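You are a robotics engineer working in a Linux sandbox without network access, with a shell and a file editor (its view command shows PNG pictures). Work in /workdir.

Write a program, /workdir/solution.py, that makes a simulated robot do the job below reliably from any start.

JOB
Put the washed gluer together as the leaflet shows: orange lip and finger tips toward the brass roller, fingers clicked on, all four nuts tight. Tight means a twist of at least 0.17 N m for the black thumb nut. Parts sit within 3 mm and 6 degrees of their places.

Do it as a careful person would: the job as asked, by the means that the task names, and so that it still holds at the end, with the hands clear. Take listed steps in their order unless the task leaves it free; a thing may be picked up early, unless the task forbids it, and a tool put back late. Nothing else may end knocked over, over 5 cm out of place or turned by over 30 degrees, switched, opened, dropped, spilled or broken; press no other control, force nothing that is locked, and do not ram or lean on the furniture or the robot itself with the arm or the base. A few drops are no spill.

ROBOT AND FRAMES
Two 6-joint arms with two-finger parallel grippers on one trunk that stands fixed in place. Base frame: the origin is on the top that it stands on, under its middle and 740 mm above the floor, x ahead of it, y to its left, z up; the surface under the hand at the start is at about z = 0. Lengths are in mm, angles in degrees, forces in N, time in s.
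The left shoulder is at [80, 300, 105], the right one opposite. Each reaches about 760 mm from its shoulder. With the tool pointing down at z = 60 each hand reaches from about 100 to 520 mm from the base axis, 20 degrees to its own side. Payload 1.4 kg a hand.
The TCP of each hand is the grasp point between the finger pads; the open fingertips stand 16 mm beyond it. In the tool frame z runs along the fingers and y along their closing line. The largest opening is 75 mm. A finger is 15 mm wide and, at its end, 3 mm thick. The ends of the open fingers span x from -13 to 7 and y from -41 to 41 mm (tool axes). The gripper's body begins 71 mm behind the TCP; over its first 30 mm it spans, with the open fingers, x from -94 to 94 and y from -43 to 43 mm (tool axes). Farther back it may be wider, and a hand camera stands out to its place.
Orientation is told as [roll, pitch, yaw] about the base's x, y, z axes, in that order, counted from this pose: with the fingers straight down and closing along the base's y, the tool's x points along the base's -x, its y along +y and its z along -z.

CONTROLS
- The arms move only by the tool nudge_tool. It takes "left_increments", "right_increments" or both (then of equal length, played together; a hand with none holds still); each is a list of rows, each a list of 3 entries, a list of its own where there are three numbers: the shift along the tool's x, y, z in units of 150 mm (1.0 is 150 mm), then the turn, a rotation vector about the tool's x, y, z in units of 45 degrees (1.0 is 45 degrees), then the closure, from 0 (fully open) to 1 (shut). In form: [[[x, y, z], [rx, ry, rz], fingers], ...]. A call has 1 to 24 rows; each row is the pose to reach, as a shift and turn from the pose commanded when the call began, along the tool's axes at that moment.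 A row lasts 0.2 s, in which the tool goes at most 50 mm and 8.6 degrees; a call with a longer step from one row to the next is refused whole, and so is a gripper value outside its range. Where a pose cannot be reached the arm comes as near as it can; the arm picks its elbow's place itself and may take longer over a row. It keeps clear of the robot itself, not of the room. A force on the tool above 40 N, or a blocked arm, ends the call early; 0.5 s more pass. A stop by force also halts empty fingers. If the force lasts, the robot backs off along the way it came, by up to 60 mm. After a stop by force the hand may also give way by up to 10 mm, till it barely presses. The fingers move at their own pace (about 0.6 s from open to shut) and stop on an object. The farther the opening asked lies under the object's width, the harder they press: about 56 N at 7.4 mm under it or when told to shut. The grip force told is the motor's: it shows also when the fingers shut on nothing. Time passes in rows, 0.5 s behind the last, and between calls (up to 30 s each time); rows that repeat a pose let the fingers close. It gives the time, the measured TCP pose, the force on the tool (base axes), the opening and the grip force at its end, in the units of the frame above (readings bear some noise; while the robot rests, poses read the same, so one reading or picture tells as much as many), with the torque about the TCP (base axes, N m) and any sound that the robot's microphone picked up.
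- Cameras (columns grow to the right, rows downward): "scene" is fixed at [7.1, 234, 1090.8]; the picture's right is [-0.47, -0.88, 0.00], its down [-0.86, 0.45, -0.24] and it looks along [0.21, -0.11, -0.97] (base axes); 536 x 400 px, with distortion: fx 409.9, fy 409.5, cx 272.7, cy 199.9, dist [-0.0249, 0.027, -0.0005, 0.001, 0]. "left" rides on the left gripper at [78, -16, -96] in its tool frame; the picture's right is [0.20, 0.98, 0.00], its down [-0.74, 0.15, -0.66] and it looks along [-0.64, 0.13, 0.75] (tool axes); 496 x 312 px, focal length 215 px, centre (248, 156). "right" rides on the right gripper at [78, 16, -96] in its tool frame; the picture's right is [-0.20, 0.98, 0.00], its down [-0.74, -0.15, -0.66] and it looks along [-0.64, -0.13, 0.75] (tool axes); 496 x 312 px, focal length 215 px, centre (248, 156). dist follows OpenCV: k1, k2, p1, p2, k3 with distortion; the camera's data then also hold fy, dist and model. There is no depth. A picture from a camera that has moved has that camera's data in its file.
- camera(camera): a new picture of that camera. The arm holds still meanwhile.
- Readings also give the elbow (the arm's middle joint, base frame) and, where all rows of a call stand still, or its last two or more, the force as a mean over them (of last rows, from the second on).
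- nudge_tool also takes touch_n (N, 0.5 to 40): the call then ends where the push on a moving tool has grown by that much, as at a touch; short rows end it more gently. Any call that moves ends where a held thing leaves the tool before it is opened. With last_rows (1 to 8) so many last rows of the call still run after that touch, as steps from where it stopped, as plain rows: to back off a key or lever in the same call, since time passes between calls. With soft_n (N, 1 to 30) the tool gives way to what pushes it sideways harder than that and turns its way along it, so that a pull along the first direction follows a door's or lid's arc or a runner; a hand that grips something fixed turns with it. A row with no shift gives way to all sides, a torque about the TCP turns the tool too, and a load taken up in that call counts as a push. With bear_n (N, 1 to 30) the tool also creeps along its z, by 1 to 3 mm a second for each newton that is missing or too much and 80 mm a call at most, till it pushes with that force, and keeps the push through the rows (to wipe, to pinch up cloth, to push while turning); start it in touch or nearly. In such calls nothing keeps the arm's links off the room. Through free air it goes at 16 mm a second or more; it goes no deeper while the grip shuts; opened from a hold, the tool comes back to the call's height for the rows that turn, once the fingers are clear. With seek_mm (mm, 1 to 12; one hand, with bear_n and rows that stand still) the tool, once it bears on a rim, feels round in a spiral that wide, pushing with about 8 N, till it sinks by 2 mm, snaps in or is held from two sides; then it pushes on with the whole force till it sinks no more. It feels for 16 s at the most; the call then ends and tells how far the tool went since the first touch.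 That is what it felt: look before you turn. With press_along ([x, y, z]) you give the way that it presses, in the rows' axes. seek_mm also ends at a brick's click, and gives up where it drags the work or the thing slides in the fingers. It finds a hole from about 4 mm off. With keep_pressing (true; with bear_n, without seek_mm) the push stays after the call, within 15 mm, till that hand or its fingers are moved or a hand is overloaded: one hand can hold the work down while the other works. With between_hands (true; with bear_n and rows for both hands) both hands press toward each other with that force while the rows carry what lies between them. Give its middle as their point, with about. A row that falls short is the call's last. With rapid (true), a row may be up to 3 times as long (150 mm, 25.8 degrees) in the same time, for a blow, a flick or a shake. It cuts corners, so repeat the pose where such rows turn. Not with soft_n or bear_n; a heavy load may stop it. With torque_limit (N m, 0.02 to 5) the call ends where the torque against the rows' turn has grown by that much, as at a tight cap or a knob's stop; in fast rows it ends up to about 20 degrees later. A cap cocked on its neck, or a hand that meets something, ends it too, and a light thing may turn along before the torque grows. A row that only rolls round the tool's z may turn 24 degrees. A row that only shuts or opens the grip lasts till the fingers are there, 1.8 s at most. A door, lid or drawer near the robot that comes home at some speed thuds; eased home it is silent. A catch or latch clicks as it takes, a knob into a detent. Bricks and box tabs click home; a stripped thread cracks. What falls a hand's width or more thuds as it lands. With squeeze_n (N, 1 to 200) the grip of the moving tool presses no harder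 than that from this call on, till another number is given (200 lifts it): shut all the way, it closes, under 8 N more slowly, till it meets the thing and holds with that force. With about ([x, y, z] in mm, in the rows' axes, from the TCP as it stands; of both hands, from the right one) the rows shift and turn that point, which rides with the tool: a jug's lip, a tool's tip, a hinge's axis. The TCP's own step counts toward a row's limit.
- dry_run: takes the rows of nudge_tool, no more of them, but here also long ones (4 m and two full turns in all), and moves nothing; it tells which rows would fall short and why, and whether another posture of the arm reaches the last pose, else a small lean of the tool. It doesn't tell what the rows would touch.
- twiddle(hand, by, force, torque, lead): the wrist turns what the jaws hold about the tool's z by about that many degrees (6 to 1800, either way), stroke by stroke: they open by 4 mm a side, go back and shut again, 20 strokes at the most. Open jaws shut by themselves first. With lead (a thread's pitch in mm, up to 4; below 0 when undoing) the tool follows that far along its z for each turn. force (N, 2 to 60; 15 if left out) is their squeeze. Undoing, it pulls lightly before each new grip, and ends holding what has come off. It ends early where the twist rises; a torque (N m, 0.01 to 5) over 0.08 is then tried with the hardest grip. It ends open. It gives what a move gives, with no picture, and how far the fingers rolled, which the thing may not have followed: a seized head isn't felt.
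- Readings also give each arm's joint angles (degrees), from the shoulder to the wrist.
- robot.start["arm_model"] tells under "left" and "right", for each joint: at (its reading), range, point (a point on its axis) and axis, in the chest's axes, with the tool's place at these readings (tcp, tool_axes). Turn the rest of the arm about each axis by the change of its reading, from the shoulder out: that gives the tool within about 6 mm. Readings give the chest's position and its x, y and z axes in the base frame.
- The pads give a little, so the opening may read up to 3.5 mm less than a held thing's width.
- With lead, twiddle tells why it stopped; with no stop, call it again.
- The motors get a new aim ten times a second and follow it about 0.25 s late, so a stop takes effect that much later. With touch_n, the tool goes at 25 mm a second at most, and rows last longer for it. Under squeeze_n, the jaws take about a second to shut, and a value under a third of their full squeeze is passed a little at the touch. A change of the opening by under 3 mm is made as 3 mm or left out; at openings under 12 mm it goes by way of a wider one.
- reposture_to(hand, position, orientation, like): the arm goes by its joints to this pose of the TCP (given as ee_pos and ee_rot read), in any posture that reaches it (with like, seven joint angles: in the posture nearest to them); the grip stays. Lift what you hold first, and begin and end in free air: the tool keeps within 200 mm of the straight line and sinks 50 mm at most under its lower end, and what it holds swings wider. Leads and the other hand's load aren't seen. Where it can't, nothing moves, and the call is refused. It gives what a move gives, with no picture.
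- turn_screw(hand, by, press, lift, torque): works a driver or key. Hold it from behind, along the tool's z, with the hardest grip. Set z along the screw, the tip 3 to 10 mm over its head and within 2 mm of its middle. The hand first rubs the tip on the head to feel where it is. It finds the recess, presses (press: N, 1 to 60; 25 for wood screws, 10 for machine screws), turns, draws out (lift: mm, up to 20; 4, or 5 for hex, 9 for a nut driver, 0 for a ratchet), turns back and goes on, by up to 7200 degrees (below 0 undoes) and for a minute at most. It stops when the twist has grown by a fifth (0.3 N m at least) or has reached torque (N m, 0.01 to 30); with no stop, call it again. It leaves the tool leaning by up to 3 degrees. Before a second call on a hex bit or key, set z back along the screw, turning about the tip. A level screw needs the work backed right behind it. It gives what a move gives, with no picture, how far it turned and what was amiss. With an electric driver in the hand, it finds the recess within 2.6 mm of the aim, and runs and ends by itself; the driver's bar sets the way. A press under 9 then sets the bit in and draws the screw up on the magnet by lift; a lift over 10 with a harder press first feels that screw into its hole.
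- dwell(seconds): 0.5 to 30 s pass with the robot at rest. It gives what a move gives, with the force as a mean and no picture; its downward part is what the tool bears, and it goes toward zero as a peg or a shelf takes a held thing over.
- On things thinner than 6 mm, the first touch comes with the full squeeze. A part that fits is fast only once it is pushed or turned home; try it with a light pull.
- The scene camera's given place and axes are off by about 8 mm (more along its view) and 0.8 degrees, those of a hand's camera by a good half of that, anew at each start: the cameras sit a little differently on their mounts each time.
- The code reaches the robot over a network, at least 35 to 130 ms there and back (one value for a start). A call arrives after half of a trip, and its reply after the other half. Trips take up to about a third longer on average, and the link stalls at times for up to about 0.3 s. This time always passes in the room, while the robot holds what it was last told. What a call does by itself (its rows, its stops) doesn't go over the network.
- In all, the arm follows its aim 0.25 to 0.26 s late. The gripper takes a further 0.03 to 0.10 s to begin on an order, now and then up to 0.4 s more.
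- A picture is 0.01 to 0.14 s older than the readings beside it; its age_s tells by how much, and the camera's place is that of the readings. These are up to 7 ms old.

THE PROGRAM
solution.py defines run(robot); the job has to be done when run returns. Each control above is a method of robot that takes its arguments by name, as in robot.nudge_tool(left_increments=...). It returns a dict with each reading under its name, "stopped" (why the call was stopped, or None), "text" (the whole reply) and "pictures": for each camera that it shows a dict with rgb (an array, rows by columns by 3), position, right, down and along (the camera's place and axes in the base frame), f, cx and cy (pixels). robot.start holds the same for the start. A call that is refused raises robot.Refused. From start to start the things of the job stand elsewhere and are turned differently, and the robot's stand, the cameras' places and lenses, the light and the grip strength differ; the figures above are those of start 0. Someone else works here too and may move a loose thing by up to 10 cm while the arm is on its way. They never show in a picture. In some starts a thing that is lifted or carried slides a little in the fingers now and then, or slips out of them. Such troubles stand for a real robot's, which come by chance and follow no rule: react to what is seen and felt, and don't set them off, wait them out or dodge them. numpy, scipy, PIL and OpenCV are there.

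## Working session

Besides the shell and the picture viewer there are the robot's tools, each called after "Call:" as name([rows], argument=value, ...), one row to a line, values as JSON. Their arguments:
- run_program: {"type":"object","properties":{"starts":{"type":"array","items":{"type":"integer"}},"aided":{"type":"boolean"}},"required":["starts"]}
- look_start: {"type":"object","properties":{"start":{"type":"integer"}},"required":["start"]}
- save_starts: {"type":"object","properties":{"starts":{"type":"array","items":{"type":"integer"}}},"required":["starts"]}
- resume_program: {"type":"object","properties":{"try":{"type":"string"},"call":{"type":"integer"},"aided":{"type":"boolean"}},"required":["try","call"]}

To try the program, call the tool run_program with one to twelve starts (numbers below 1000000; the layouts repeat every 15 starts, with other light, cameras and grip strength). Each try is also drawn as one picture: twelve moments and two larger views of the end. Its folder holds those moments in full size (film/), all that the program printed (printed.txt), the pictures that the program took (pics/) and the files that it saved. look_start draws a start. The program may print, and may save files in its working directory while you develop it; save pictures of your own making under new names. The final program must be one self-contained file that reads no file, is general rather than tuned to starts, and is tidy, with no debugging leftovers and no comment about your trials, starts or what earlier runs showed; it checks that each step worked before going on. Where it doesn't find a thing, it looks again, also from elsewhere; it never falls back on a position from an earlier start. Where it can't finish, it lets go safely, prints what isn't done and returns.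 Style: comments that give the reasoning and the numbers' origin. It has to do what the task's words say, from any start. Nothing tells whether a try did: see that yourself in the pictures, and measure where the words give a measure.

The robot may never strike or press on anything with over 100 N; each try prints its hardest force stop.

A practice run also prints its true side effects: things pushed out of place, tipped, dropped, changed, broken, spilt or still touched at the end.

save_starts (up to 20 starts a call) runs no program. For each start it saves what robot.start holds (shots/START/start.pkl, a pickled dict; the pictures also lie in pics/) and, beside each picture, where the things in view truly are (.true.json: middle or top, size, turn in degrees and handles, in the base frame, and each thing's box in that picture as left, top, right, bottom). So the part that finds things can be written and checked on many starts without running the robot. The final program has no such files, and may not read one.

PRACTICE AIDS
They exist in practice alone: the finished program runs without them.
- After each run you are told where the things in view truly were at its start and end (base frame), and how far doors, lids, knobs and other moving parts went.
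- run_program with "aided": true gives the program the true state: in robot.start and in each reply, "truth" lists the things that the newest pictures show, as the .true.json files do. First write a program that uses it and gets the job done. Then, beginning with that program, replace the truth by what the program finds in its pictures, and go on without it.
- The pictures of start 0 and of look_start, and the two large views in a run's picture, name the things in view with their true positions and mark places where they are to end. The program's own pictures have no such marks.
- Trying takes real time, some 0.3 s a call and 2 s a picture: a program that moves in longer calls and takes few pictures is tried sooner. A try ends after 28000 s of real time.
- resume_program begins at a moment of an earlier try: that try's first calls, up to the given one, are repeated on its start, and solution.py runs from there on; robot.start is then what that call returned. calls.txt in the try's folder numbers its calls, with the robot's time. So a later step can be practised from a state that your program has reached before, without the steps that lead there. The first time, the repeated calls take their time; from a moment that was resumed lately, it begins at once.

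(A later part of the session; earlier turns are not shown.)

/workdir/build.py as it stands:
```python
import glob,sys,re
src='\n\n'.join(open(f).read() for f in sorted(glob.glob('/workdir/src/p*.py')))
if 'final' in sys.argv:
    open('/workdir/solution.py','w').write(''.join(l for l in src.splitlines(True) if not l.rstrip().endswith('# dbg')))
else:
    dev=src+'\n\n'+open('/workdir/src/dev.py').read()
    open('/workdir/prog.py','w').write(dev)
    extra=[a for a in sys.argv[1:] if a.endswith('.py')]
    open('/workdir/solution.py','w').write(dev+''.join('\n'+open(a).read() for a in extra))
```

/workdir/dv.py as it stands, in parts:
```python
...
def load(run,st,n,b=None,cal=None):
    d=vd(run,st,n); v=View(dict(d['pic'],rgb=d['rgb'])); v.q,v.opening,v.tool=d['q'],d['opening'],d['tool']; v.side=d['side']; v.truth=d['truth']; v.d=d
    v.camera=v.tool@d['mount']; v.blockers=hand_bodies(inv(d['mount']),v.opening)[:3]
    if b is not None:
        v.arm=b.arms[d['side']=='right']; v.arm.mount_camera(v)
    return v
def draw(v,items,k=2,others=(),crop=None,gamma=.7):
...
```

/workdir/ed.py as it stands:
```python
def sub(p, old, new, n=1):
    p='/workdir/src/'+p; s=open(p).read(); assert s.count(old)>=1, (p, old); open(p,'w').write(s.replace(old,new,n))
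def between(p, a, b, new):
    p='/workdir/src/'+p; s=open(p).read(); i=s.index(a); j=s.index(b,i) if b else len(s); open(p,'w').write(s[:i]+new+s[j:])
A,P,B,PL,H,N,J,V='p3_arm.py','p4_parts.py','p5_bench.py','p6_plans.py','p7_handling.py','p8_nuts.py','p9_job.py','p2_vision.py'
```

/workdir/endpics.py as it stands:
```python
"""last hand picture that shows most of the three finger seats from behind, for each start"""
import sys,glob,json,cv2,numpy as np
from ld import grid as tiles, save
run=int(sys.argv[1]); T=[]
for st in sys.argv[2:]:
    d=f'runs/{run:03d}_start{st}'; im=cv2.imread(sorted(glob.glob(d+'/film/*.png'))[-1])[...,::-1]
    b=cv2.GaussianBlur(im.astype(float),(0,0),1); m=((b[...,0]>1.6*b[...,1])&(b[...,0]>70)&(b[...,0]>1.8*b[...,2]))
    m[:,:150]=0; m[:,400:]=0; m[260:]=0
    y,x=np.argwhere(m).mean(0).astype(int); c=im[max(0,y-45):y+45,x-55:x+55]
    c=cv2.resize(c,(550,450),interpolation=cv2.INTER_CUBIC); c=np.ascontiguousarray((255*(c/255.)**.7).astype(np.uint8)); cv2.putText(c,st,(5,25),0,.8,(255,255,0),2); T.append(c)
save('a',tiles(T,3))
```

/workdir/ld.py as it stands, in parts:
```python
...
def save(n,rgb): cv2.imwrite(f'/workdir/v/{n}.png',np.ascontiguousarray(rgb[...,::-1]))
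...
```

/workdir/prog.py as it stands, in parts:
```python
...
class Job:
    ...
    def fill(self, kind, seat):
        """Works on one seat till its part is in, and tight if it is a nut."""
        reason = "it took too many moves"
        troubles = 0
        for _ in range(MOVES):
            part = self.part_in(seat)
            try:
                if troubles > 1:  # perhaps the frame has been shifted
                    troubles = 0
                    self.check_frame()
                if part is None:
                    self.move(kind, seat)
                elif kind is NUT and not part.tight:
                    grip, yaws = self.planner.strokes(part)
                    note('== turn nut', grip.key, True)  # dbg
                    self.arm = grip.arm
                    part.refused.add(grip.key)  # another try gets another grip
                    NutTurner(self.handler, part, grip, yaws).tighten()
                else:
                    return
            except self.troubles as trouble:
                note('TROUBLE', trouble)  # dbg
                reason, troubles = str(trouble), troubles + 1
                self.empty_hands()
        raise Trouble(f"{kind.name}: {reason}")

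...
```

View /workdir/v/a.png

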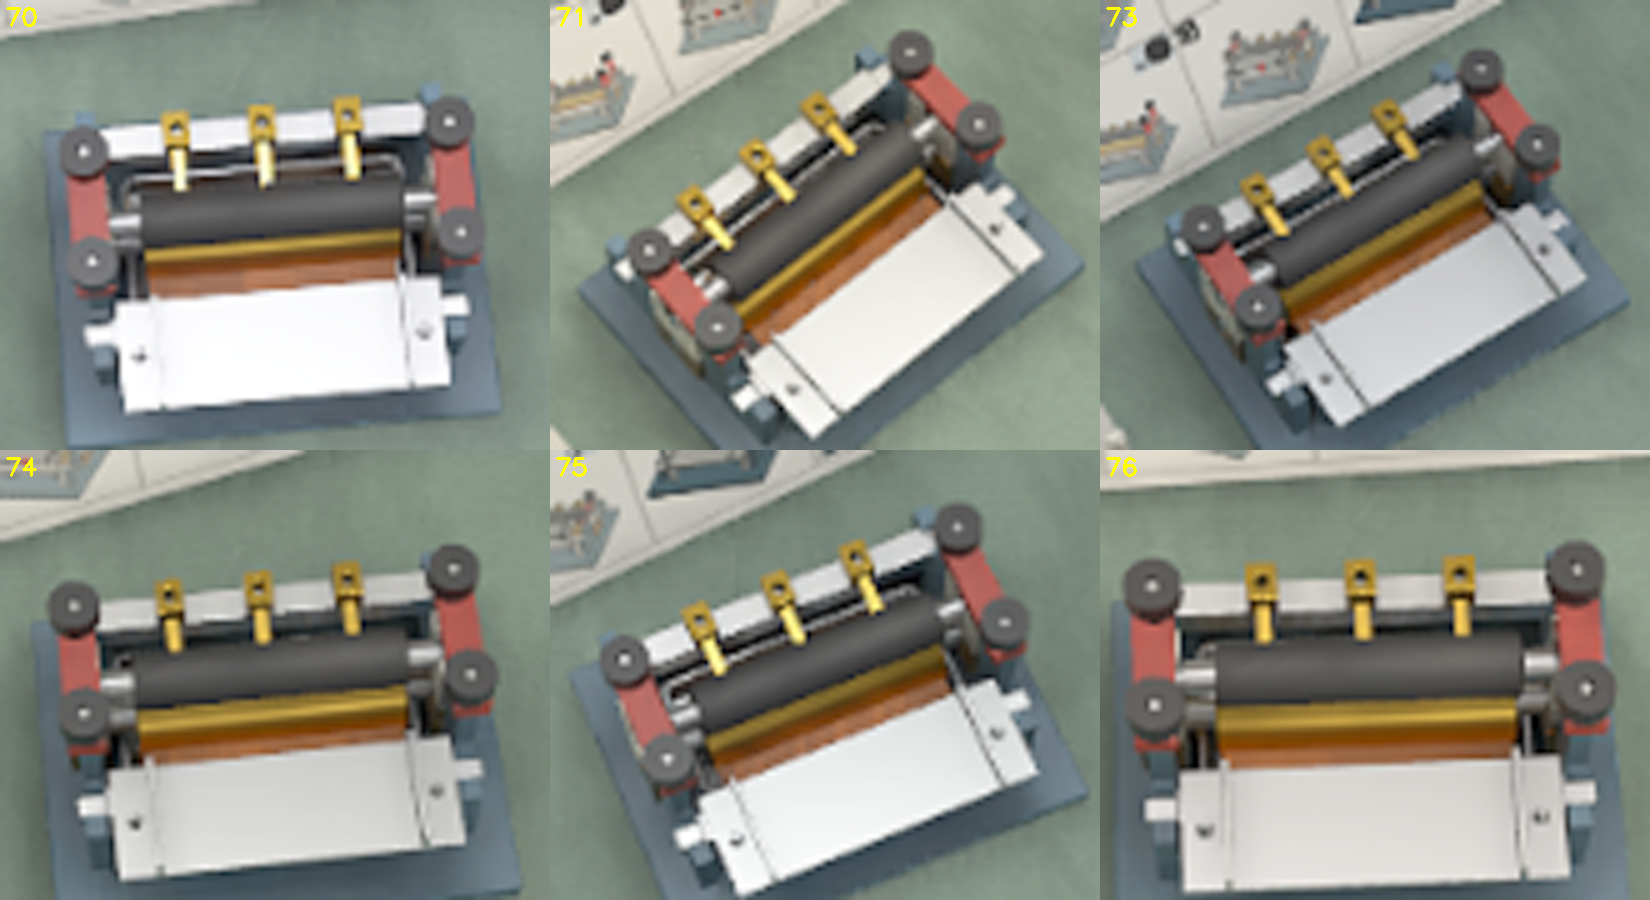

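```bash
cd /workdir && python3 - <<'E'
from ed import *
sub(J,'''                reason, troubles = str(trouble), troubles + 1
''','''                reason, troubles = str(trouble).split(";")[0], troubles + 1
                print(f"Setback with the {kind.name}: {reason}.")
''')
E
python3 build.py
```

```text
(no output)
```

Call:
run_program(starts=[77,78,79,80,81,82,83,84])

```text
start 77: the program ran to its end; ended at 2414 s after 1416 calls; force stops 0; side effects: none; picture: runs/028_start77/film.png
truly, at the start (base frame, mm): bronze bearing middle [150.0, 425.0, 15.0], turned -115.0 degrees; nylon bearing middle [207.0, -353.0, 16.0], turned -62.0 degrees; red cheek cap middle [234.0, 459.0, 5.0], turned -62.0 degrees; bronze bearing middle [344.0, 494.0, 15.0], turned -79.0 degrees; nylon bearing middle [385.0, -317.0, 16.0], turned -52.0 degrees; red cheek cap middle [312.0, -396.0, 5.0], turned -91.0 degrees; steel glue pan middle [239.0, 284.0, 12.0], turned -95.0 degrees; brass glue roller middle [324.0, 315.0, 25.0], turned -90.0 degrees; black rubber roller middle [396.0, 315.0, 25.0], turned -90.0 degrees; orange wiper bar middle [315.0, -179.0, 8.0], turned -91.0 degrees; peg bar middle [372.0, -180.0, 11.0], turned -94.0 degrees; steel feed plate middle [222.0, -163.0, 17.0], turned -96.0 degrees; black thumb nut middle [146.0, 26.0, 7.0], turned -83.0 degrees; black thumb nut middle [222.0, 115.0, 7.0], turned -98.0 degrees; black thumb nut middle [194.0, 42.0, 7.0], turned -95.0 degrees; black thumb nut middle [167.0, -49.0, 7.0], turned -99.0 degrees
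truly, at the end (base frame, mm): nylon bearing middle [355.0, -30.0, 72.0], turned -90.0 degrees; red cheek cap middle [354.0, 150.0, 95.0], turned -90.0 degrees; bronze bearing middle [355.0, 150.0, 41.0], turned -90.0 degrees; nylon bearing middle [355.0, 150.0, 72.0], turned -90.0 degrees; red cheek cap middle [355.0, -31.0, 95.0], turned -90.0 degrees; steel glue pan middle [355.0, 61.0, 26.0], turned 90.0 degrees; brass glue roller middle [355.0, 61.0, 46.0], turned 90.0 degrees; black rubber roller middle [355.0, 59.0, 80.0], turned 90.0 degrees; orange wiper bar middle [315.0, 60.0, 49.0], turned -90.0 degrees; peg bar middle [405.0, 59.0, 52.0], turned -90.0 degrees; steel feed plate middle [289.0, 60.0, 70.0], turned -90.0 degrees; black thumb nut middle [327.0, 150.0, 106.0], turned -11.0 degrees; black thumb nut middle [383.0, 150.0, 106.0], turned -22.0 degrees; black thumb nut middle [327.0, -30.0, 106.0], turned -158.0 degrees; black thumb nut middle [383.0, -30.0, 106.0], turned -160.0 degrees; brass stripper finger middle [393.0, 104.0, 64.0], turned -91.0 degrees
The gluer is put together.

start 78: the program ran to its end; ended at 2789 s after 1596 calls; force stops 0; side effects: none; picture: runs/028_start78/film.png
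truly, at the start (base frame, mm): bronze bearing middle [162.0, 420.0, 15.0], turned -96.0 degrees; nylon bearing middle [225.0, -349.0, 16.0], turned -105.0 degrees; red cheek cap middle [363.0, 474.0, 5.0], turned -59.0 degrees; bronze bearing middle [223.0, 413.0, 15.0], turned -100.0 degrees; nylon bearing middle [484.0, -332.0, 16.0], turned -108.0 degrees; red cheek cap middle [225.0, -297.0, 5.0], turned -112.0 degrees; steel glue pan middle [214.0, 293.0, 12.0], turned -64.0 degrees; brass glue roller middle [324.0, 315.0, 25.0], turned -90.0 degrees; black rubber roller middle [396.0, 315.0, 25.0], turned -90.0 degrees; orange wiper bar middle [302.0, -186.0, 8.0], turned -89.0 degrees; peg bar middle [350.0, -175.0, 11.0], turned -88.0 degrees; steel feed plate middle [233.0, -170.0, 17.0], turned -93.0 degrees; black thumb nut middle [165.0, 55.0, 7.0], turned -77.0 degrees; black thumb nut middle [193.0, 138.0, 7.0], turned -116.0 degrees; black thumb nut middle [169.0, 10.0, 7.0], turned -85.0 degrees; black thumb nut middle [219.0, -48.0, 7.0], turned -110.0 degrees
truly, at the end (base frame, mm): bronze bearing middle [355.0, -30.0, 41.0], turned -90.0 degrees; nylon bearing middle [355.0, -30.0, 72.0], turned 90.0 degrees; red cheek cap middle [355.0, 150.0, 95.0], turned -90.0 degrees; red cheek cap middle [354.0, -31.0, 95.0], turned 90.0 degrees; steel glue pan middle [355.0, 61.0, 26.0], turned 90.0 degrees; brass glue roller middle [355.0, 61.0, 46.0], turned 90.0 degrees; black rubber roller middle [354.0, 60.0, 80.0], turned 90.0 degrees; orange wiper bar middle [315.0, 60.0, 49.0], turned -90.0 degrees; peg bar middle [405.0, 60.0, 52.0], turned -90.0 degrees; steel feed plate middle [289.0, 60.0, 70.0], turned -90.0 degrees; black thumb nut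 middle [383.0, 150.0, 106.0], turned 1.0 degrees; black thumb nut middle [327.0, -30.0, 106.0], turned -131.0 degrees; black thumb nut middle [327.0, 150.0, 106.0], turned -11.0 degrees; black thumb nut middle [383.0, -30.0, 106.0], turned 144.0 degrees; brass stripper finger middle [392.0, 60.0, 64.0], turned -90.0 degrees; brass stripper finger middle [392.0, 16.0, 64.0], turned -90.0 degrees
Setback with the bronze bearing: it is out of reach.
Setback with the bronze bearing: stopped in row 4 (left hand): the held thing left the tool.
Setback with the bronze bearing: it lies otherwise than it seemed.
Setback with the black roller: stopped in row 5 (left hand): the held thing left the tool.
The gluer is put together.

start 79: the program ran to its end; ended at 2568 s after 1514 calls; force stops 0; side effects: none; picture: runs/028_start79/film.png
truly, at the start (base frame, mm): nylon bearing middle [379.0, -282.0, 16.0], turned -79.0 degrees; red cheek cap middle [294.0, 482.0, 5.0], turned -75.0 degrees; bronze bearing middle [211.0, 504.0, 15.0], turned -67.0 degrees; nylon bearing middle [485.0, -356.0, 16.0], turned -68.0 degrees; red cheek cap middle [283.0, -390.0, 5.0], turned -108.0 degrees; steel glue pan middle [213.0, 280.0, 12.0], turned -98.0 degrees; brass glue roller middle [324.0, 315.0, 25.0], turned -90.0 degrees; black rubber roller middle [396.0, 315.0, 25.0], turned -90.0 degrees; orange wiper bar middle [291.0, -208.0, 8.0], turned -91.0 degrees; peg bar middle [453.0, -208.0, 11.0], turned -92.0 degrees; steel feed plate middle [106.0, -103.0, 7.0], turned -85.0 degrees; black thumb nut middle [166.0, 96.0, 7.0], turned -105.0 degrees; black thumb nut middle [224.0, 163.0, 7.0], turned -93.0 degrees; black thumb nut middle [186.0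, 45.0, 7.0], turned -118.0 degrees; black thumb nut middle [214.0, -57.0, 7.0], turned -74.0 degrees; brass stripper finger middle [476.0, 19.0, 7.0], turned 17.0 degrees
truly, at the end (base frame, mm): bronze bearing middle [355.0, -30.0, 41.0], turned -90.0 degrees; red cheek cap middle [355.0, 150.0, 95.0], turned -90.0 degrees; nylon bearing middle [355.0, -30.0, 72.0], turned -90.0 degrees; red cheek cap middle [354.0, -31.0, 95.0], turned -90.0 degrees; steel glue pan middle [355.0, 61.0, 26.0], turned 90.0 degrees; brass glue roller middle [355.0, 61.0, 46.0], turned 90.0 degrees; black rubber roller middle [355.0, 59.0, 80.0], turned 90.0 degrees; orange wiper bar middle [315.0, 61.0, 49.0], turned -90.0 degrees; peg bar middle [405.0, 60.0, 52.0], turned -90.0 degrees; steel feed plate middle [289.0, 60.0, 70.0], turned -90.0 degrees; black thumb nut middle [327.0, 150.0, 106.0], turned -69.0 degrees; black thumb nut middle [327.0, -30.0, 106.0], turned -145.0 degrees; black thumb nut middle [383.0, 150.0, 106.0], turned -85.0 degrees; black thumb nut middle [383.0, -30.0, 106.0], turned -126.0 degrees; brass stripper finger middle [393.0, 104.0, 64.0], turned -90.0 degrees; brass stripper finger middle [393.0, 60.0, 64.0], turned -90.0 degrees
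Setback with the bronze bearing: it is not where it was.
The gluer is put together.

start 80: the program ran to its end; ended at 2416 s after 1438 calls; force stops 0; side effects: none; picture: runs/028_start80/film.png
truly, at the start (base frame, mm): nylon bearing middle [250.0, -260.0, 16.0], turned -93.0 degrees; red cheek cap middle [412.0, 468.0, 5.0], turned -87.0 degrees; bronze bearing middle [238.0, 463.0, 15.0], turned -93.0 degrees; nylon bearing middle [343.0, -364.0, 16.0], turned -80.0 degrees; red cheek cap middle [223.0, -363.0, 5.0], turned -98.0 degrees; steel glue pan middle [169.0, 277.0, 12.0], turned -89.0 degrees; brass glue roller middle [324.0, 315.0, 25.0], turned -90.0 degrees; black rubber roller middle [396.0, 315.0, 25.0], turned -90.0 degrees; orange wiper bar middle [317.0, -196.0, 8.0], turned -88.0 degrees; peg bar middle [474.0, -126.0, 11.0], turned -86.0 degrees; steel feed plate middle [163.0, -164.0, 7.0], turned -81.0 degrees; black thumb nut middle [210.0, 157.0, 7.0], turned -108.0 degrees; black thumb nut middle [193.0, 94.0, 7.0], turned -121.0 degrees; black thumb nut middle [166.0, 10.0, 7.0], turned -84.0 degrees; black thumb nut middle [188.0, -40.0, 7.0], turned -78.0 degrees; brass stripper finger middle [422.0, -103.0, 7.0], turned 20.0 degrees
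truly, at the end (base frame, mm): bronze bearing middle [355.0, -30.0, 41.0], turned -90.0 degrees; nylon bearing middle [355.0, -30.0, 72.0], turned -90.0 degrees; red cheek cap middle [355.0, 150.0, 95.0], turned -90.0 degrees; bronze bearing middle [355.0, 150.0, 41.0], turned -90.0 degrees; nylon bearing middle [355.0, 150.0, 72.0], turned 90.0 degrees; red cheek cap middle [354.0, -31.0, 95.0], turned -90.0 degrees; steel glue pan middle [355.0, 61.0, 26.0], turned 90.0 degrees; brass glue roller middle [355.0, 61.0, 46.0], turned 90.0 degrees; black rubber roller middle [354.0, 60.0, 80.0], turned 90.0 degrees; orange wiper bar middle [315.0, 60.0, 49.0], turned -90.0 degrees; peg bar middle [405.0, 60.0, 52.0], turned -90.0 degrees; steel feed plate middle [289.0, 60.0, 70.0], turned -90.0 degrees; black thumb nut middle [327.0, -30.0, 106.0], turned -120.0 degrees; black thumb nut middle [383.0, 150.0, 106.0], turned -84.0 degrees; black thumb nut middle [327.0, 150.0, 106.0], turned -9.0 degrees; black thumb nut middle [383.0, -30.0, 106.0], turned -127.0 degrees
Setback with the brass finger: it is not where it was.
The gluer is put together.

start 81: the program ran to its end; ended at 2724 s after 1596 calls; force stops 0; side effects: none; picture: runs/028_start81/film.png
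truly, at the start (base frame, mm): bronze bearing middle [227.0, 400.0, 15.0], turned -100.0 degrees; nylon bearing middle [235.0, -351.0, 16.0], turned -98.0 degrees; red cheek cap middle [428.0, 461.0, 5.0], turned -113.0 degrees; nylon bearing middle [478.0, -227.0, 16.0], turned -64.0 degrees; red cheek cap middle [337.0, -398.0, 5.0], turned -76.0 degrees; steel glue pan middle [178.0, 269.0, 12.0], turned -94.0 degrees; brass glue roller middle [324.0, 315.0, 25.0], turned -90.0 degrees; black rubber roller middle [396.0, 315.0, 25.0], turned -90.0 degrees; orange wiper bar middle [277.0, -195.0, 8.0], turned -95.0 degrees; peg bar middle [352.0, -207.0, 11.0], turned -84.0 degrees; steel feed plate middle [98.0, -108.0, 7.0], turned -93.0 degrees; black thumb nut middle [258.0, 235.0, 7.0], turned -98.0 degrees; black thumb nut middle [167.0, 3.0, 7.0], turned -84.0 degrees; black thumb nut middle [222.0, 107.0, 7.0], turned -93.0 degrees; black thumb nut middle [146.0, 58.0, 7.0], turned -80.0 degrees; brass stripper finger middle [475.0, -103.0, 7.0], turned -14.0 degrees
truly, at the end (base frame, mm): bronze bearing middle [355.0, -30.0, 41.0], turned 90.0 degrees; nylon bearing middle [355.0, 150.0, 72.0], turned 90.0 degrees; red cheek cap middle [355.0, 150.0, 95.0], turned -90.0 degrees; nylon bearing middle [355.0, -30.0, 72.0], turned -90.0 degrees; red cheek cap middle [354.0, -31.0, 95.0], turned -90.0 degrees; steel glue pan middle [355.0, 59.0, 26.0], turned 90.0 degrees; brass glue roller middle [355.0, 60.0, 46.0], turned 90.0 degrees; black rubber roller middle [355.0, 60.0, 80.0], turned 90.0 degrees; peg bar middle [405.0, 60.0, 52.0], turned -90.0 degrees; steel feed plate middle [289.0, 60.0, 70.0], turned -90.0 degrees; black thumb nut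 middle [383.0, -30.0, 106.0], turned 174.0 degrees; black thumb nut middle [327.0, 150.0, 106.0], turned -15.0 degrees; brass o letter middle [306.0, 564.0, 20.0], turned -93.0 degrees; brass e letter middle [364.0, 563.0, 20.0], turned -85.0 degrees; brass u letter middle [306.0, 615.0, 20.0], turned -90.0 degrees; brass e letter middle [364.0, 614.0, 20.0], turned -87.0 degrees
Setback with the bronze bearing: it is not where it was.
Setback with the bronze bearing: there is no way to take it there.
Setback with the bronze bearing: there is no free way.
Setback with the peg bar: stopped in row 5 (right hand): the held thing left the tool.
Setback with the brass finger: it is out of reach.
Setback with the feed plate: stopped in row 10 (left hand): the held thing left the tool.
The gluer is put together.

start 82: the program ran to its end; ended at 2526 s after 1458 calls; force stops 0; side effects: none; picture: runs/028_start82/film.png
truly, at the start (base frame, mm): bronze bearing middle [248.0, 417.0, 15.0], turned -82.0 degrees; nylon bearing middle [237.0, -306.0, 16.0], turned -100.0 degrees; red cheek cap middle [394.0, 479.0, 5.0], turned -65.0 degrees; bronze bearing middle [276.0, 508.0, 15.0], turned -115.0 degrees; nylon bearing middle [429.0, -314.0, 16.0], turned -125.0 degrees; red cheek cap middle [370.0, -378.0, 5.0], turned -79.0 degrees; steel glue pan middle [202.0, 272.0, 12.0], turned -81.0 degrees; brass glue roller middle [324.0, 315.0, 25.0], turned -90.0 degrees; black rubber roller middle [396.0, 315.0, 25.0], turned -90.0 degrees; orange wiper bar middle [276.0, -173.0, 8.0], turned -91.0 degrees; peg bar middle [338.0, -185.0, 11.0], turned -99.0 degrees; steel feed plate middle [155.0, -182.0, 7.0], turned -79.0 degrees; black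 thumb nut middle [216.0, 164.0, 7.0], turned -84.0 degrees; black thumb nut middle [177.0, 90.0, 7.0], turned -103.0 degrees; black thumb nut middle [221.0, 79.0, 7.0], turned -87.0 degrees; black thumb nut middle [159.0, -22.0, 7.0], turned -78.0 degrees
truly, at the end (base frame, mm): bronze bearing middle [355.0, -30.0, 41.0], turned -90.0 degrees; red cheek cap middle [354.0, 151.0, 95.0], turned -90.0 degrees; nylon bearing middle [355.0, -30.0, 72.0], turned -90.0 degrees; red cheek cap middle [354.0, -31.0, 95.0], turned -90.0 degrees; steel glue pan middle [355.0, 61.0, 26.0], turned 90.0 degrees; brass glue roller middle [355.0, 60.0, 46.0], turned 90.0 degrees; black rubber roller middle [355.0, 60.0, 80.0], turned 90.0 degrees; orange wiper bar middle [315.0, 60.0, 49.0], turned -90.0 degrees; peg bar middle [405.0, 60.0, 52.0], turned -90.0 degrees; steel feed plate middle [289.0, 60.0, 70.0], turned -90.0 degrees; black thumb nut middle [327.0, -30.0, 106.0], turned -138.0 degrees; black thumb nut middle [327.0, 150.0, 106.0], turned -65.0 degrees; black thumb nut middle [383.0, 150.0, 106.0], turned -46.0 degrees; black thumb nut middle [383.0, -30.0, 106.0], turned -131.0 degrees; brass stripper finger middle [393.0, 60.0, 64.0], turned -90.0 degrees; brass stripper finger middle [393.0, 104.0, 64.0], turned -90.0 degrees
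Setback with the bronze bearing: it is not where it was.
The gluer is put together.

start 83: the program ran to its end; ended at 2921 s after 1624 calls; force stops 0; side effects: none; picture: runs/028_start83/film.png
truly, at the start (base frame, mm): bronze bearing middle [184.0, 416.0, 15.0], turned -67.0 degrees; nylon bearing middle [279.0, -364.0, 16.0], turned -104.0 degrees; red cheek cap middle [304.0, 494.0, 5.0], turned -105.0 degrees; nylon bearing middle [425.0, -308.0, 16.0], turned -92.0 degrees; red cheek cap middle [161.0, -344.0, 5.0], turned -122.0 degrees; steel glue pan middle [203.0, 287.0, 12.0], turned -87.0 degrees; brass glue roller middle [324.0, 315.0, 25.0], turned -90.0 degrees; black rubber roller middle [396.0, 315.0, 25.0], turned -90.0 degrees; orange wiper bar middle [295.0, -178.0, 8.0], turned -100.0 degrees; peg bar middle [366.0, -205.0, 11.0], turned -97.0 degrees; steel feed plate middle [158.0, -146.0, 7.0], turned -81.0 degrees; black thumb nut middle [208.0, 167.0, 7.0], turned -63.0 degrees; black thumb nut middle [195.0, 87.0, 7.0], turned -122.0 degrees; black thumb nut middle [219.0, 38.0, 7.0], turned -89.0 degrees; black thumb nut middle [146.0, 61.0, 7.0], turned -84.0 degrees; brass stripper finger middle [439.0, -110.0, 7.0], turned 20.0 degrees
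truly, at the end (base frame, mm): bronze bearing middle [355.0, -30.0, 41.0], turned -90.0 degrees; red cheek cap middle [355.0, 150.0, 95.0], turned -90.0 degrees; nylon bearing middle [355.0, -30.0, 72.0], turned -90.0 degrees; red cheek cap middle [354.0, -31.0, 95.0], turned -90.0 degrees; steel glue pan middle [355.0, 59.0, 26.0], turned 90.0 degrees; brass glue roller middle [355.0, 61.0, 46.0], turned 90.0 degrees; black rubber roller middle [355.0, 61.0, 80.0], turned 90.0 degrees; orange wiper bar middle [315.0, 59.0, 49.0], turned -90.0 degrees; peg bar middle [405.0, 60.0, 52.0], turned -90.0 degrees; steel feed plate middle [289.0, 60.0, 70.0], turned -90.0 degrees; black thumb nut middle [327.0, -30.0, 106.0], turned -121.0 degrees; black thumb nut middle [327.0, 150.0, 106.0], turned -92.0 degrees; black thumb nut middle [383.0, -30.0, 106.0], turned -148.0 degrees; black thumb nut middle [383.0, 150.0, 106.0], turned -4.0 degrees; brass stripper finger middle [392.0, 60.0, 64.0], turned -90.0 degrees; brass stripper finger middle [393.0, 16.0, 64.0], turned -90.0 degrees
Setback with the bronze bearing: stopped in row 7 (left hand): the held thing left the tool.
Setback with the bronze bearing: it is not where it was.
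The gluer is put together.

start 84: the program ran to its end; ended at 2662 s after 1548 calls; force stops 0; side effects: none; picture: runs/028_start84/film.png
truly, at the start (base frame, mm): bronze bearing middle [145.0, 412.0, 15.0], turned -74.0 degrees; nylon bearing middle [267.0, -333.0, 16.0], turned -80.0 degrees; red cheek cap middle [429.0, 490.0, 5.0], turned -76.0 degrees; bronze bearing middle [222.0, 430.0, 15.0], turned -88.0 degrees; nylon bearing middle [396.0, -264.0, 16.0], turned -101.0 degrees; steel glue pan middle [203.0, 287.0, 12.0], turned -98.0 degrees; brass glue roller middle [324.0, 315.0, 25.0], turned -90.0 degrees; black rubber roller middle [396.0, 315.0, 25.0], turned -90.0 degrees; orange wiper bar middle [291.0, -188.0, 8.0], turned -95.0 degrees; peg bar middle [348.0, -185.0, 11.0], turned -89.0 degrees; steel feed plate middle [165.0, -184.0, 7.0], turned -87.0 degrees; black thumb nut middle [148.0, 90.0, 7.0], turned -87.0 degrees; black thumb nut middle [226.0, 155.0, 7.0], turned -94.0 degrees; black thumb nut middle [191.0, 21.0, 7.0], turned -85.0 degrees; black thumb nut middle [214.0, -33.0, 7.0], turned -79.0 degrees; brass stripper finger middle [409.0, -97.0, 7.0], turned -10.0 degrees
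truly, at the end (base frame, mm): bronze bearing middle [355.0, -30.0, 41.0], turned -90.0 degrees; red cheek cap middle [354.0, 150.0, 95.0], turned -90.0 degrees; nylon bearing middle [355.0, -30.0, 72.0], turned -90.0 degrees; red cheek cap middle [354.0, -30.0, 95.0], turned -90.0 degrees; steel glue pan middle [355.0, 61.0, 26.0], turned 90.0 degrees; brass glue roller middle [355.0, 59.0, 46.0], turned 90.0 degrees; black rubber roller middle [355.0, 59.0, 80.0], turned 90.0 degrees; orange wiper bar middle [315.0, 60.0, 49.0], turned -90.0 degrees; peg bar middle [405.0, 59.0, 52.0], turned -90.0 degrees; steel feed plate middle [289.0, 60.0, 70.0], turned -90.0 degrees; black thumb nut middle [383.0, 150.0, 106.0], turned -50.0 degrees; black thumb nut middle [327.0, -30.0, 106.0], turned -149.0 degrees; black thumb nut middle [327.0, 150.0, 106.0], turned -53.0 degrees; black thumb nut middle [383.0, -30.0, 106.0], turned -131.0 degrees; brass stripper finger middle [392.0, 103.0, 64.0], turned -90.0 degrees; brass stripper finger middle [392.0, 16.0, 64.0], turned -90.0 degrees
Setback with the bronze bearing: it is not where it was.
The gluer is put together.
```

```bash
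cd /workdir; python3 endpics.py 28 77 78 79 80 81 82 83 84; for s in 78 79 81 83; do echo "== $s"; grep -n -E "TROUBLE|DETOUR|CRASH|cpu|dry|tumble|SOUND" runs/028_start$s/notes.txt | cut -c1-170 | head -16; done
```

```text
== 78
153:[189 p51] TROUBLE it is out of reach
165:[209 p54] TROUBLE stopped in row 4 (left hand): the held thing left the tool; the commanded pose is now the measured one
177:[231 p60] TROUBLE it lies otherwise than it seemed
494:[709 p141] TROUBLE stopped in row 5 (left hand): the held thing left the tool; the commanded pose is now the measured one
858:[1596 p210] cpu 185.55 real 4410.01 clock 2789.30
== 79
119:[141 p41] TROUBLE it is not where it was
836:[1514 p200] cpu 174.76 real 4230.79 clock 2568.00
== 81
116:[140 p40] TROUBLE it is not where it was
144:[191 p52] TROUBLE there is no way to take it there
159:[216 p58] TROUBLE there is no free way
160:[218 p58] dry left hand would fall short: row 16, 17, 18, 19 (row 16: joint 6 at its end (1 is at the shoulder); short by 35.0 mm and 73.0 degrees; another posture of
161:[219 p58]   DETOUR
263:[347 p84] TROUBLE stopped in row 5 (right hand): the held thing left the tool; the commanded pose is now the measured one
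345:[464 p110] TROUBLE it is out of reach
828:[1504 p205] SOUND heard: thud
830:[1504 p205] TROUBLE stopped in row 10 (left hand): the held thing left the tool; the commanded pose is now the measured one
871:[1596 p223] cpu 215.57 real 4434.75 clock 2723.90
== 83
127:[149 p43] TROUBLE stopped in row 7 (left hand): the held thing left the tool; the commanded pose is now the measured one
130:[174 p50] == bronze bearing ('left', (0, 0, 3), 90, 35) False tumble (90, 0) [160.   500.     7.13 -59.33 -49.78  68.52]
184:[267 p70] TROUBLE it is not where it was
875:[1624 p222] cpu 199.76 real 4550.22 clock 2920.80
```

View /workdir/v/a.png

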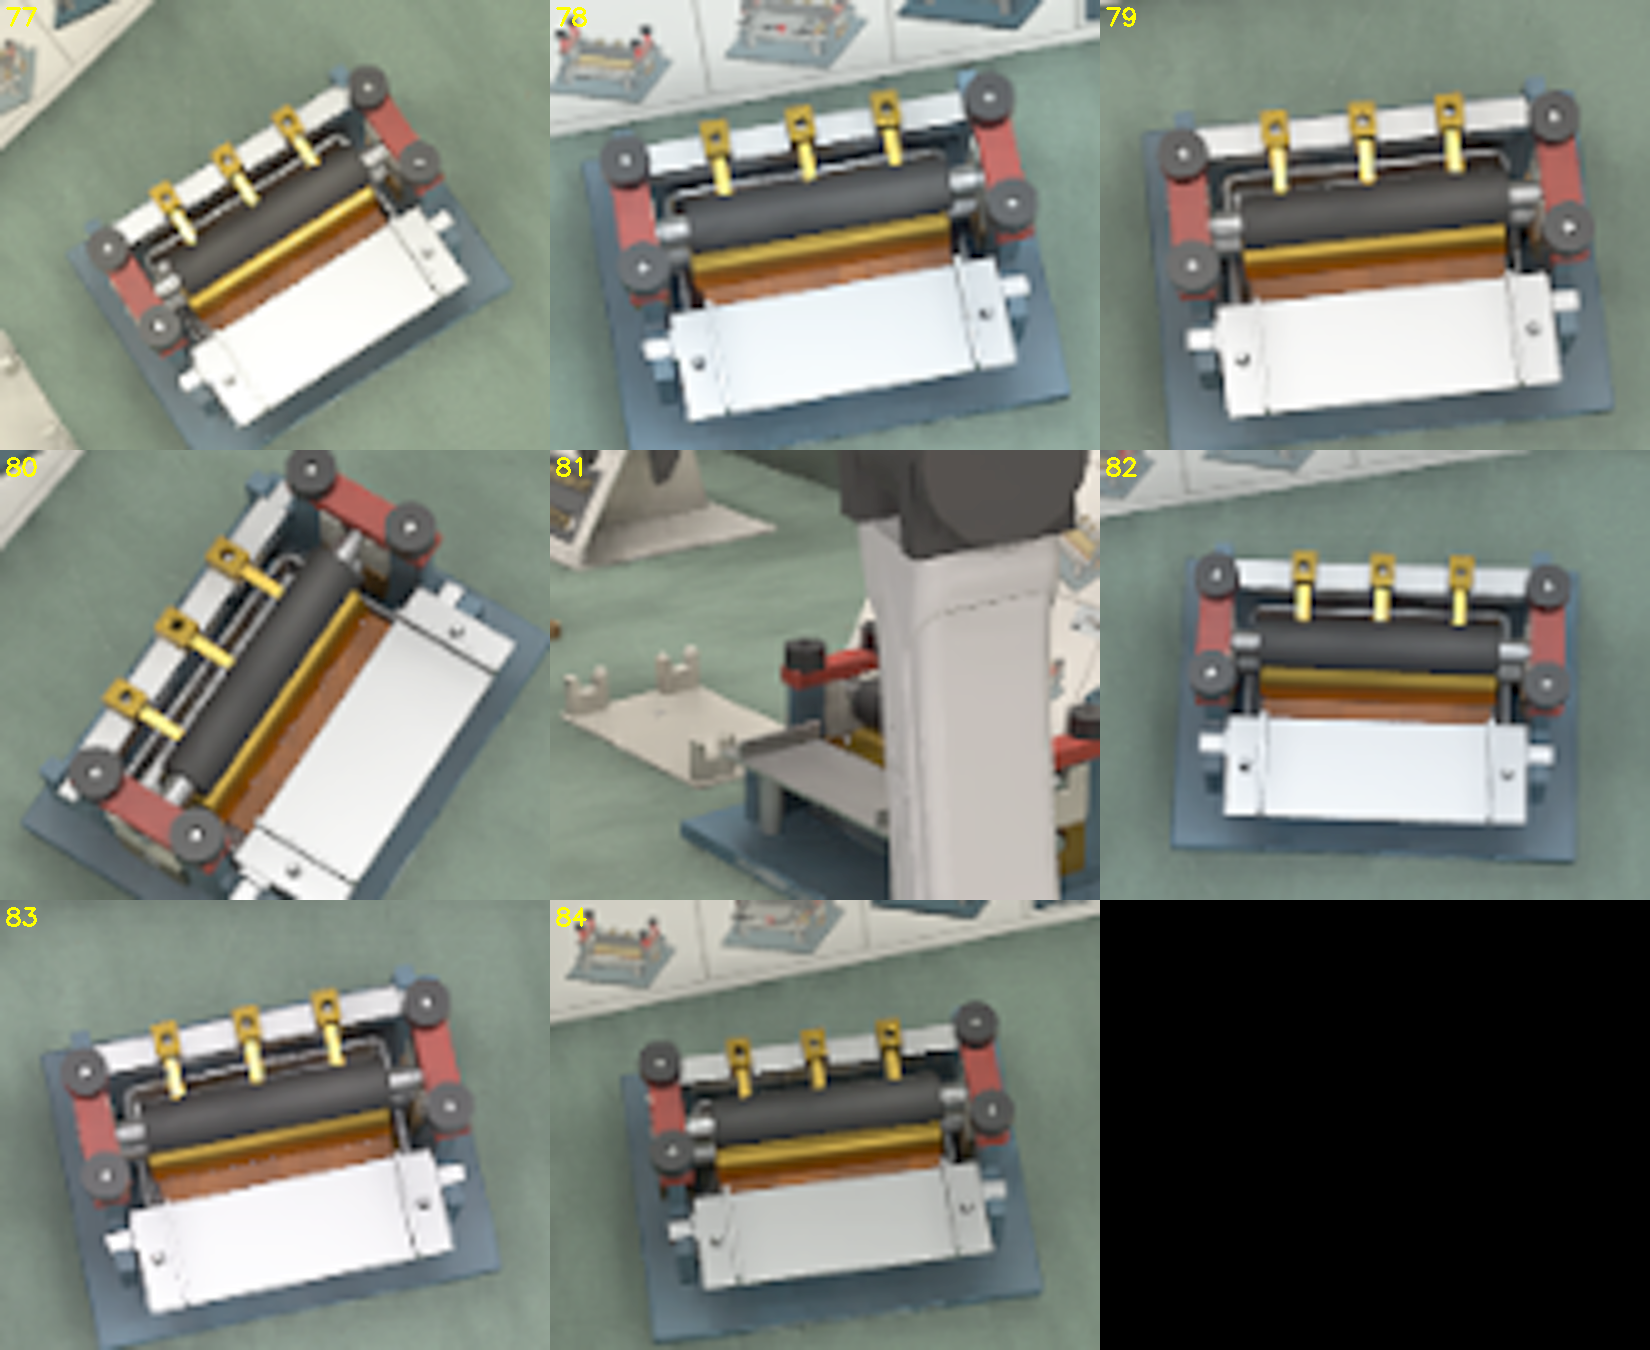

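```bash
cd /workdir && sed -n 808,872p runs/028_start81/notes.txt | cut -c1-180; cat > t58.py <<'E'
from dv import *
T=[]
for n in (204,205,207,213,222,223):
    v=load(28,81,n); im=draw(v,[],k=1); im=cv2.resize(im,None,fx=1.1,fy=1.1); cv2.putText(im,str(n),(5,20),0,.6,(255,255,0),2); T.append(im)
save('a',tiles(T,3))
E
OMP_NUM_THREADS=1 python3 t58.py
```

```text
[1447 p200]   stroke 40 0.7 2 5 5 -1 -3 4 2 0
[1450 p200]   back [ 0.59  0.57 -0.34] [ 0.59  0.57 -0.34] [ 0.13  0.03  0.06 -0.26  0.34  0.17]
[1459 p200]   stroke 40 0.2 2 7 6 4 0 5 5 1
[1462 p200]   back [ 0.22 -0.53 -0.16] [ 0.22 -0.53 -0.16] [ 0.   -0.03  0.1  -0.09  0.2   0.33]
[1468 p200]   stroke 40 0.0 -1 -5 2 -2 25
[1471 p200]   back [0.88 0.68 0.24] [0.88 0.68 0.24] [ 0.06  0.18 -0.3   0.04  0.21 -0.01]
[1477 p200]   stroke 200 0.0 26 30 26 41 51
[1481 p201]   frame 0.87 426 [ 0.58 -0.12 -0.4  -0.07  0.01  0.09]
[1481 p201]   fitted 0.95 129 0.26
[1481 p201] step 1 clock 2507.70
[1486 p202]   lying 0.97 0.97 138 [-0.55 -0.32 -0.37 -0.03  0.13 -0.48]
[1486 p202] == feed plate ('left', (0, 0, -1), 270, 21) False rest  [ 215.52 -171.86    9.16   -0.06    0.08    1.21]
[1494 p203]   lying 0.97 0.97 276 [-1.66  2.35 -0.6   0.11 -0.03 -0.13]
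[1495 p203]    go 0 [ 0.57 -0.24 -0.01] -0.06 [ 0.01 -0.   -0.02  0.01  0.01 -0.  ]
[1496 p204]   lying 0.95 0.95 348 [ 0.04 -0.36  0.29 -0.05  0.06  0.05]
[1497 p204]   at grasp [-0.07  1.51  2.27]
[1498 p204]   closed 55.10 [0.12 1.51 2.41] 56.10
[1501 p204]    go 2 [ 0.66  0.74 -1.12] 2.27 [ 0.06  0.03 -0.08  0.03 -0.01 -0.02]
[1501 p204]   lifted 2.27 55.10
[1502 p205]   held  94/95 [ 0.36 -0.22 -0.24  0.01  0.07 -0.03]
[1504 p205] SOUND heard: thud
[1504 p205] STOP left stopped in row 10 (left hand): the held thing left the tool; the commanded pose is now the measured one []
[1504 p205] TROUBLE stopped in row 10 (left hand): the held thing left the tool; the commanded pose is now the measured one
[1532 p211] stock feed plate 0.95@82,-108,-2,-2/0
[1532 p211] stock feed plate 0.95@82,-108,-2,-2/0
[1538 p212]   lying 1.00 1.00 138 [-0.65  1.06  0.27  0.04  0.    0.57]
[1538 p212] == feed plate ('left', (0, 0, -1), 270, 21) False rest  [ 214.85 -170.82    9.42   -0.02    0.08    1.79]
[1545 p213]   lying 0.97 0.97 288 [-1.58  1.23  1.44 -0.01  0.11  0.01]
[1546 p213]    go 0 [ 0.07 -0.03 -0.58] 0.02 [ 0.   -0.01  0.    0.01  0.01 -0.01]
[1547 p214]   lying 0.94 0.94 349 [ 0.31  0.26  0.02 -0.13  0.04 -0.07]
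[1548 p214]   at grasp [0.16 1.06 2.73]
[1549 p214]   closed 55.40 [0.56 0.55 2.79] 56.30
[1552 p214]    go 2 [ 0.64  0.27 -0.15] 2.40 [ 0.03 -0.06  0.06  0.01  0.02 -0.01]
[1552 p214]   lifted 2.40 55.40
[1553 p215]   held  94/94 [ 0.2  -0.2  -0.27 -0.04 -0.15 -0.05]
[1557 p216]   held  90/91 [ 0.25 -0.2  -0.23 -0.1  -0.16 -0.06]
[1559 p216]    go 1 [ 0.32 -0.07 -0.87] 2.41 [ 0.01 -0.07  0.07  0.02  0.02 -0.02]
[1560 p216]   down [ 0.06 -0.34  4.23]
[1562 p216]   released [-0.21  0.19  0.31]
[1563 p216] == feed plate ('right', (0, 0, -7), 90, 7) True seat  [270.1   64.87  62.9    0.     0.     1.5 ]
[1570 p217]   lying 0.98 0.98 322 [ 1.08  2.65 -1.56 -0.14  0.04  0.02]
[1571 p217]    go 0 [-0.45 -0.34 -0.91] 0.11 [-0.01 -0.   -0.01  0.01 -0.02  0.  ]
[1572 p218]   lying 0.95 0.95 327 [ 0.68 -0.13  0.15 -0.1  -0.05 -0.21]
[1573 p218]   at grasp [-0.07  0.32 -0.28]
[1574 p218]   closed 55.60 [-0.24 -0.09 -0.66] 55.50
[1575 p218]    go 0 [-0.65  0.49 -1.05] 1.65 [-0.04 -0.01 -0.    0.01 -0.03  0.01]
[1575 p218]   lifted 1.65 55.60
[1576 p219]   held  96/94 [ 0.26  0.2  -0.12 -0.13 -0.1   0.05]
[1579 p220]   held  99/99 [ 0.18  0.06 -0.39  0.22  0.03 -0.16]
[1579 p220]   frame 1.00 39 [-0.65  0.21 -0.62  0.06 -0.07 -0.05]
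[1583 p220]    go 1 [-0.08 -0.24  0.15] 2.90 [-0.13  0.16 -0.25  0.21 -0.16 -0.02]
[1584 p221]   held  96/97 [ 0.26 -0.02 -0.12  0.29 -0.12 -0.16]
[1584 p221]   frame 1.00 22 [-0.29 -0.25 -0.67  0.07 -0.04 -0.01]
[1584 p221]   line up [-0.26 -0.36 -0.8  -0.14 -0.03 -0.05]
[1585 p221]    go 0 [0.37 0.74 1.36] 2.75 [-0.13  0.13 -0.2   0.18 -0.16 -0.02]
[1586 p222]   held  98/97 [ 0.27 -0.04 -0.11  0.3  -0.14 -0.22]
[1586 p222]   frame 0.94 16 [-0.9  -0.59 -1.1   0.1  -0.09 -0.05]
[1586 p222]   line up [-0.19 -0.05  0.14 -0.04 -0.05  0.06]
[1587 p222]    go 0 [-0.18 -0.05 -0.56] 2.80 [-0.14  0.14 -0.21  0.19 -0.17 -0.01]
[1589 p222]   sink -0.2,-0.2,5.1 0.3,-0.2,-0.8
[1591 p222]   released [-0.49 -0.02 -0.31]
[1593 p223]   frame 0.97 30 [-0.23 -0.28 -0.45  0.06 -0.04  0.01]
[1593 p223]   fitted 0.92 317 -0.97
[1596 p223] cpu 215.57 real 4434.75 clock 2723.90
```

View /workdir/v/a.png

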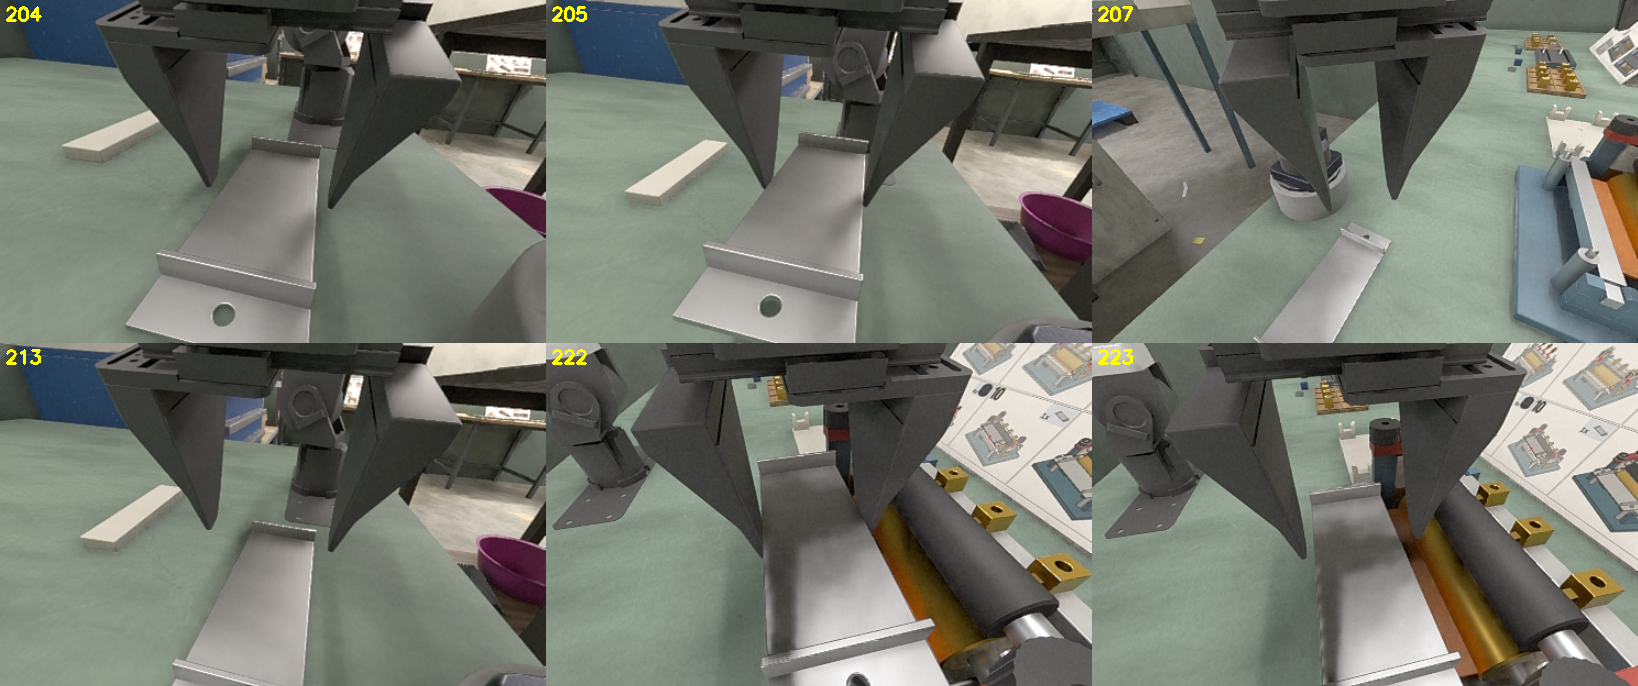

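```bash
cd /workdir && awk '/^#150[1-5] /,/^#1506 /' runs/028_start81/replies.txt | grep -E "^#|left_ee_pos|left_opening|stopped|heard" | cut -c1-160 | head -24; awk '/^#155[2-6] /,/^#1557 /' runs/028_start81/replies.txt | grep -E "^#|left_ee_pos" | cut -c1-100| head -12; echo; for f in runs/02[3-8]_start*/notes.txt; do grep -H -B1 -E "STOP.*left the tool" $f | grep -v "^--" | cut -c1-110 | sed 's/runs.//; s/.notes.txt//' | paste - - | cut -c1-210; done
```

```text
#1501 nudge_tool clock: 2547.4
left_ee_pos: [77.5, -129.9, 76.3]
left_opening: 55.1
#1502 camera 
#1503 dry_run every row is in reach
#1504 nudge_tool clock: 2550.4
left_ee_pos: [76.8, -128.7, 228.6]
left_opening: 0.0
heard: thud
stopped in row 10 (left hand): the held thing left the tool; the commanded pose is now the measured one
#1505 nudge_tool clock: 2551.4
left_ee_pos: [77.6, -130.9, 231.1]
left_opening: 0.0
#1506 nudge_tool clock: 2552.3
#1552 nudge_tool clock: 2645.2
left_ee_pos: [75.7, -129.6, 77.0]
#1553 camera 
#1554 dry_run every row is in reach
#1555 nudge_tool clock: 2651.1
left_ee_pos: [213.8, -190.4, 200.9]
#1556 nudge_tool clock: 2653.1
left_ee_pos: [213.4, -193.4, 83.9]
#1557 camera 

023_start37-[622 p129]   closed 27.30 [0.19 0.48 0.03] 50.90	023_start37:[623 p129] STOP left stopped in row 7 (left hand): the held thing left the tool; th
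023_start38-[980 p161]   back [-0.26 -1.57  0.18] [ 0.04 -0.44  0.59] [ 0.08  0.05 -0.19  0.16 	023_start38:[983 p161] STOP left stopped in row 9 (left hand): the held thing left the tool; th
023_start38-[999 p162]   back [ 0.46  0.66 -0.32] [ 0.46  0.66 -0.32] [-0.19 -0.07  0.16 -0.19 	023_start38:[1002 p162] STOP left stopped in row 7 (left hand): the held thing left the tool; t
024_start42-[360 p88]   held  90/88 [ 0.07 -0.03 -0.02  0.03 -1.5  -0.17]	024_start42:[362 p88] STOP right stopped in row 5 (right hand): the held thing left the tool; t
024_start43-[1436 p186]   frame 0.92 36 [ 0.06  0.18 -0.13 -0.03  0.   -0.03]	024_start43:[1438 p186] STOP left stopped in row 5 (left hand): the held thing left the tool; t
024_start43-[1438 p186] TROUBLE stopped in row 5 (left hand): the held thing left the tool; the	024_start43:[1439 p186] STOP left stopped in row 1 (left hand): the held thing left the tool; t
024_start45-[1515 p197]   held SLID 62/91 [-1.   -0.11  4.83  0.01 -0.66 -0.23]	024_start45:[1517 p197] STOP right stopped in row 15 (right hand): the held thing left the tool
024_start49-[323 p68]   closed 39.30 [-1.56 -0.21  1.15] 51.20	024_start49:[324 p68] STOP left stopped in row 6 (left hand): the held thing left the tool; the
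025_start43-[135 p40]   closed 55.80 [-0.55  0.32  0.02] 60.00	025_start43:[136 p40] STOP right stopped in row 6 (right hand): the held thing left the tool; t
025_start49-[123 p37] SOUND heard: thud	025_start49:[123 p37] STOP right stopped in row 19 (right hand): the held thing left the tool; 
025_start49-[282 p77]   held SLID 65/96 [ 2.93 -0.48 -0.39 -0.36 -3.03 -0.17]	025_start49:[284 p77] STOP right stopped in row 4 (right hand): the held thing left the tool; t
025_start49-[311 p83]   closed 15.50 [-0.29  0.6  -0.25] 50.60	025_start49:[312 p83] STOP right stopped in row 5 (right hand): the held thing left the tool; t
026_start52-[225 p56]   closed 39.50 [ 0.62  0.2  -0.51] 51.40	026_start52:[226 p56] STOP left stopped in row 5 (left hand): the held thing left the tool; the
028_start78-[208 p54]   closed 18.40 [-2.11 -0.29  0.8 ] 54.90	028_start78:[209 p54] STOP left stopped in row 4 (left hand): the held thing left the tool; the
028_start78-[707 p141]   held  93/94 [ 0.31  0.07  0.07 -0.05  0.   -0.07]	028_start78:[709 p141] STOP left stopped in row 5 (left hand): the held thing left the tool; th
028_start81-[346 p84]   closed 15.40 [-0.21 -0.34  1.19] 55.80	028_start81:[347 p84] STOP right stopped in row 5 (right hand): the held thing left the tool; t
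028_start81-[1504 p205] SOUND heard: thud	028_start81:[1504 p205] STOP left stopped in row 10 (left hand): the held thing left the tool; 
028_start83-[147 p43]   held  95/96 [-0.06  0.19  0.07  0.16  0.01  0.04]	028_start83:[149 p43] STOP left stopped in row 7 (left hand): the held thing left the tool; the
```

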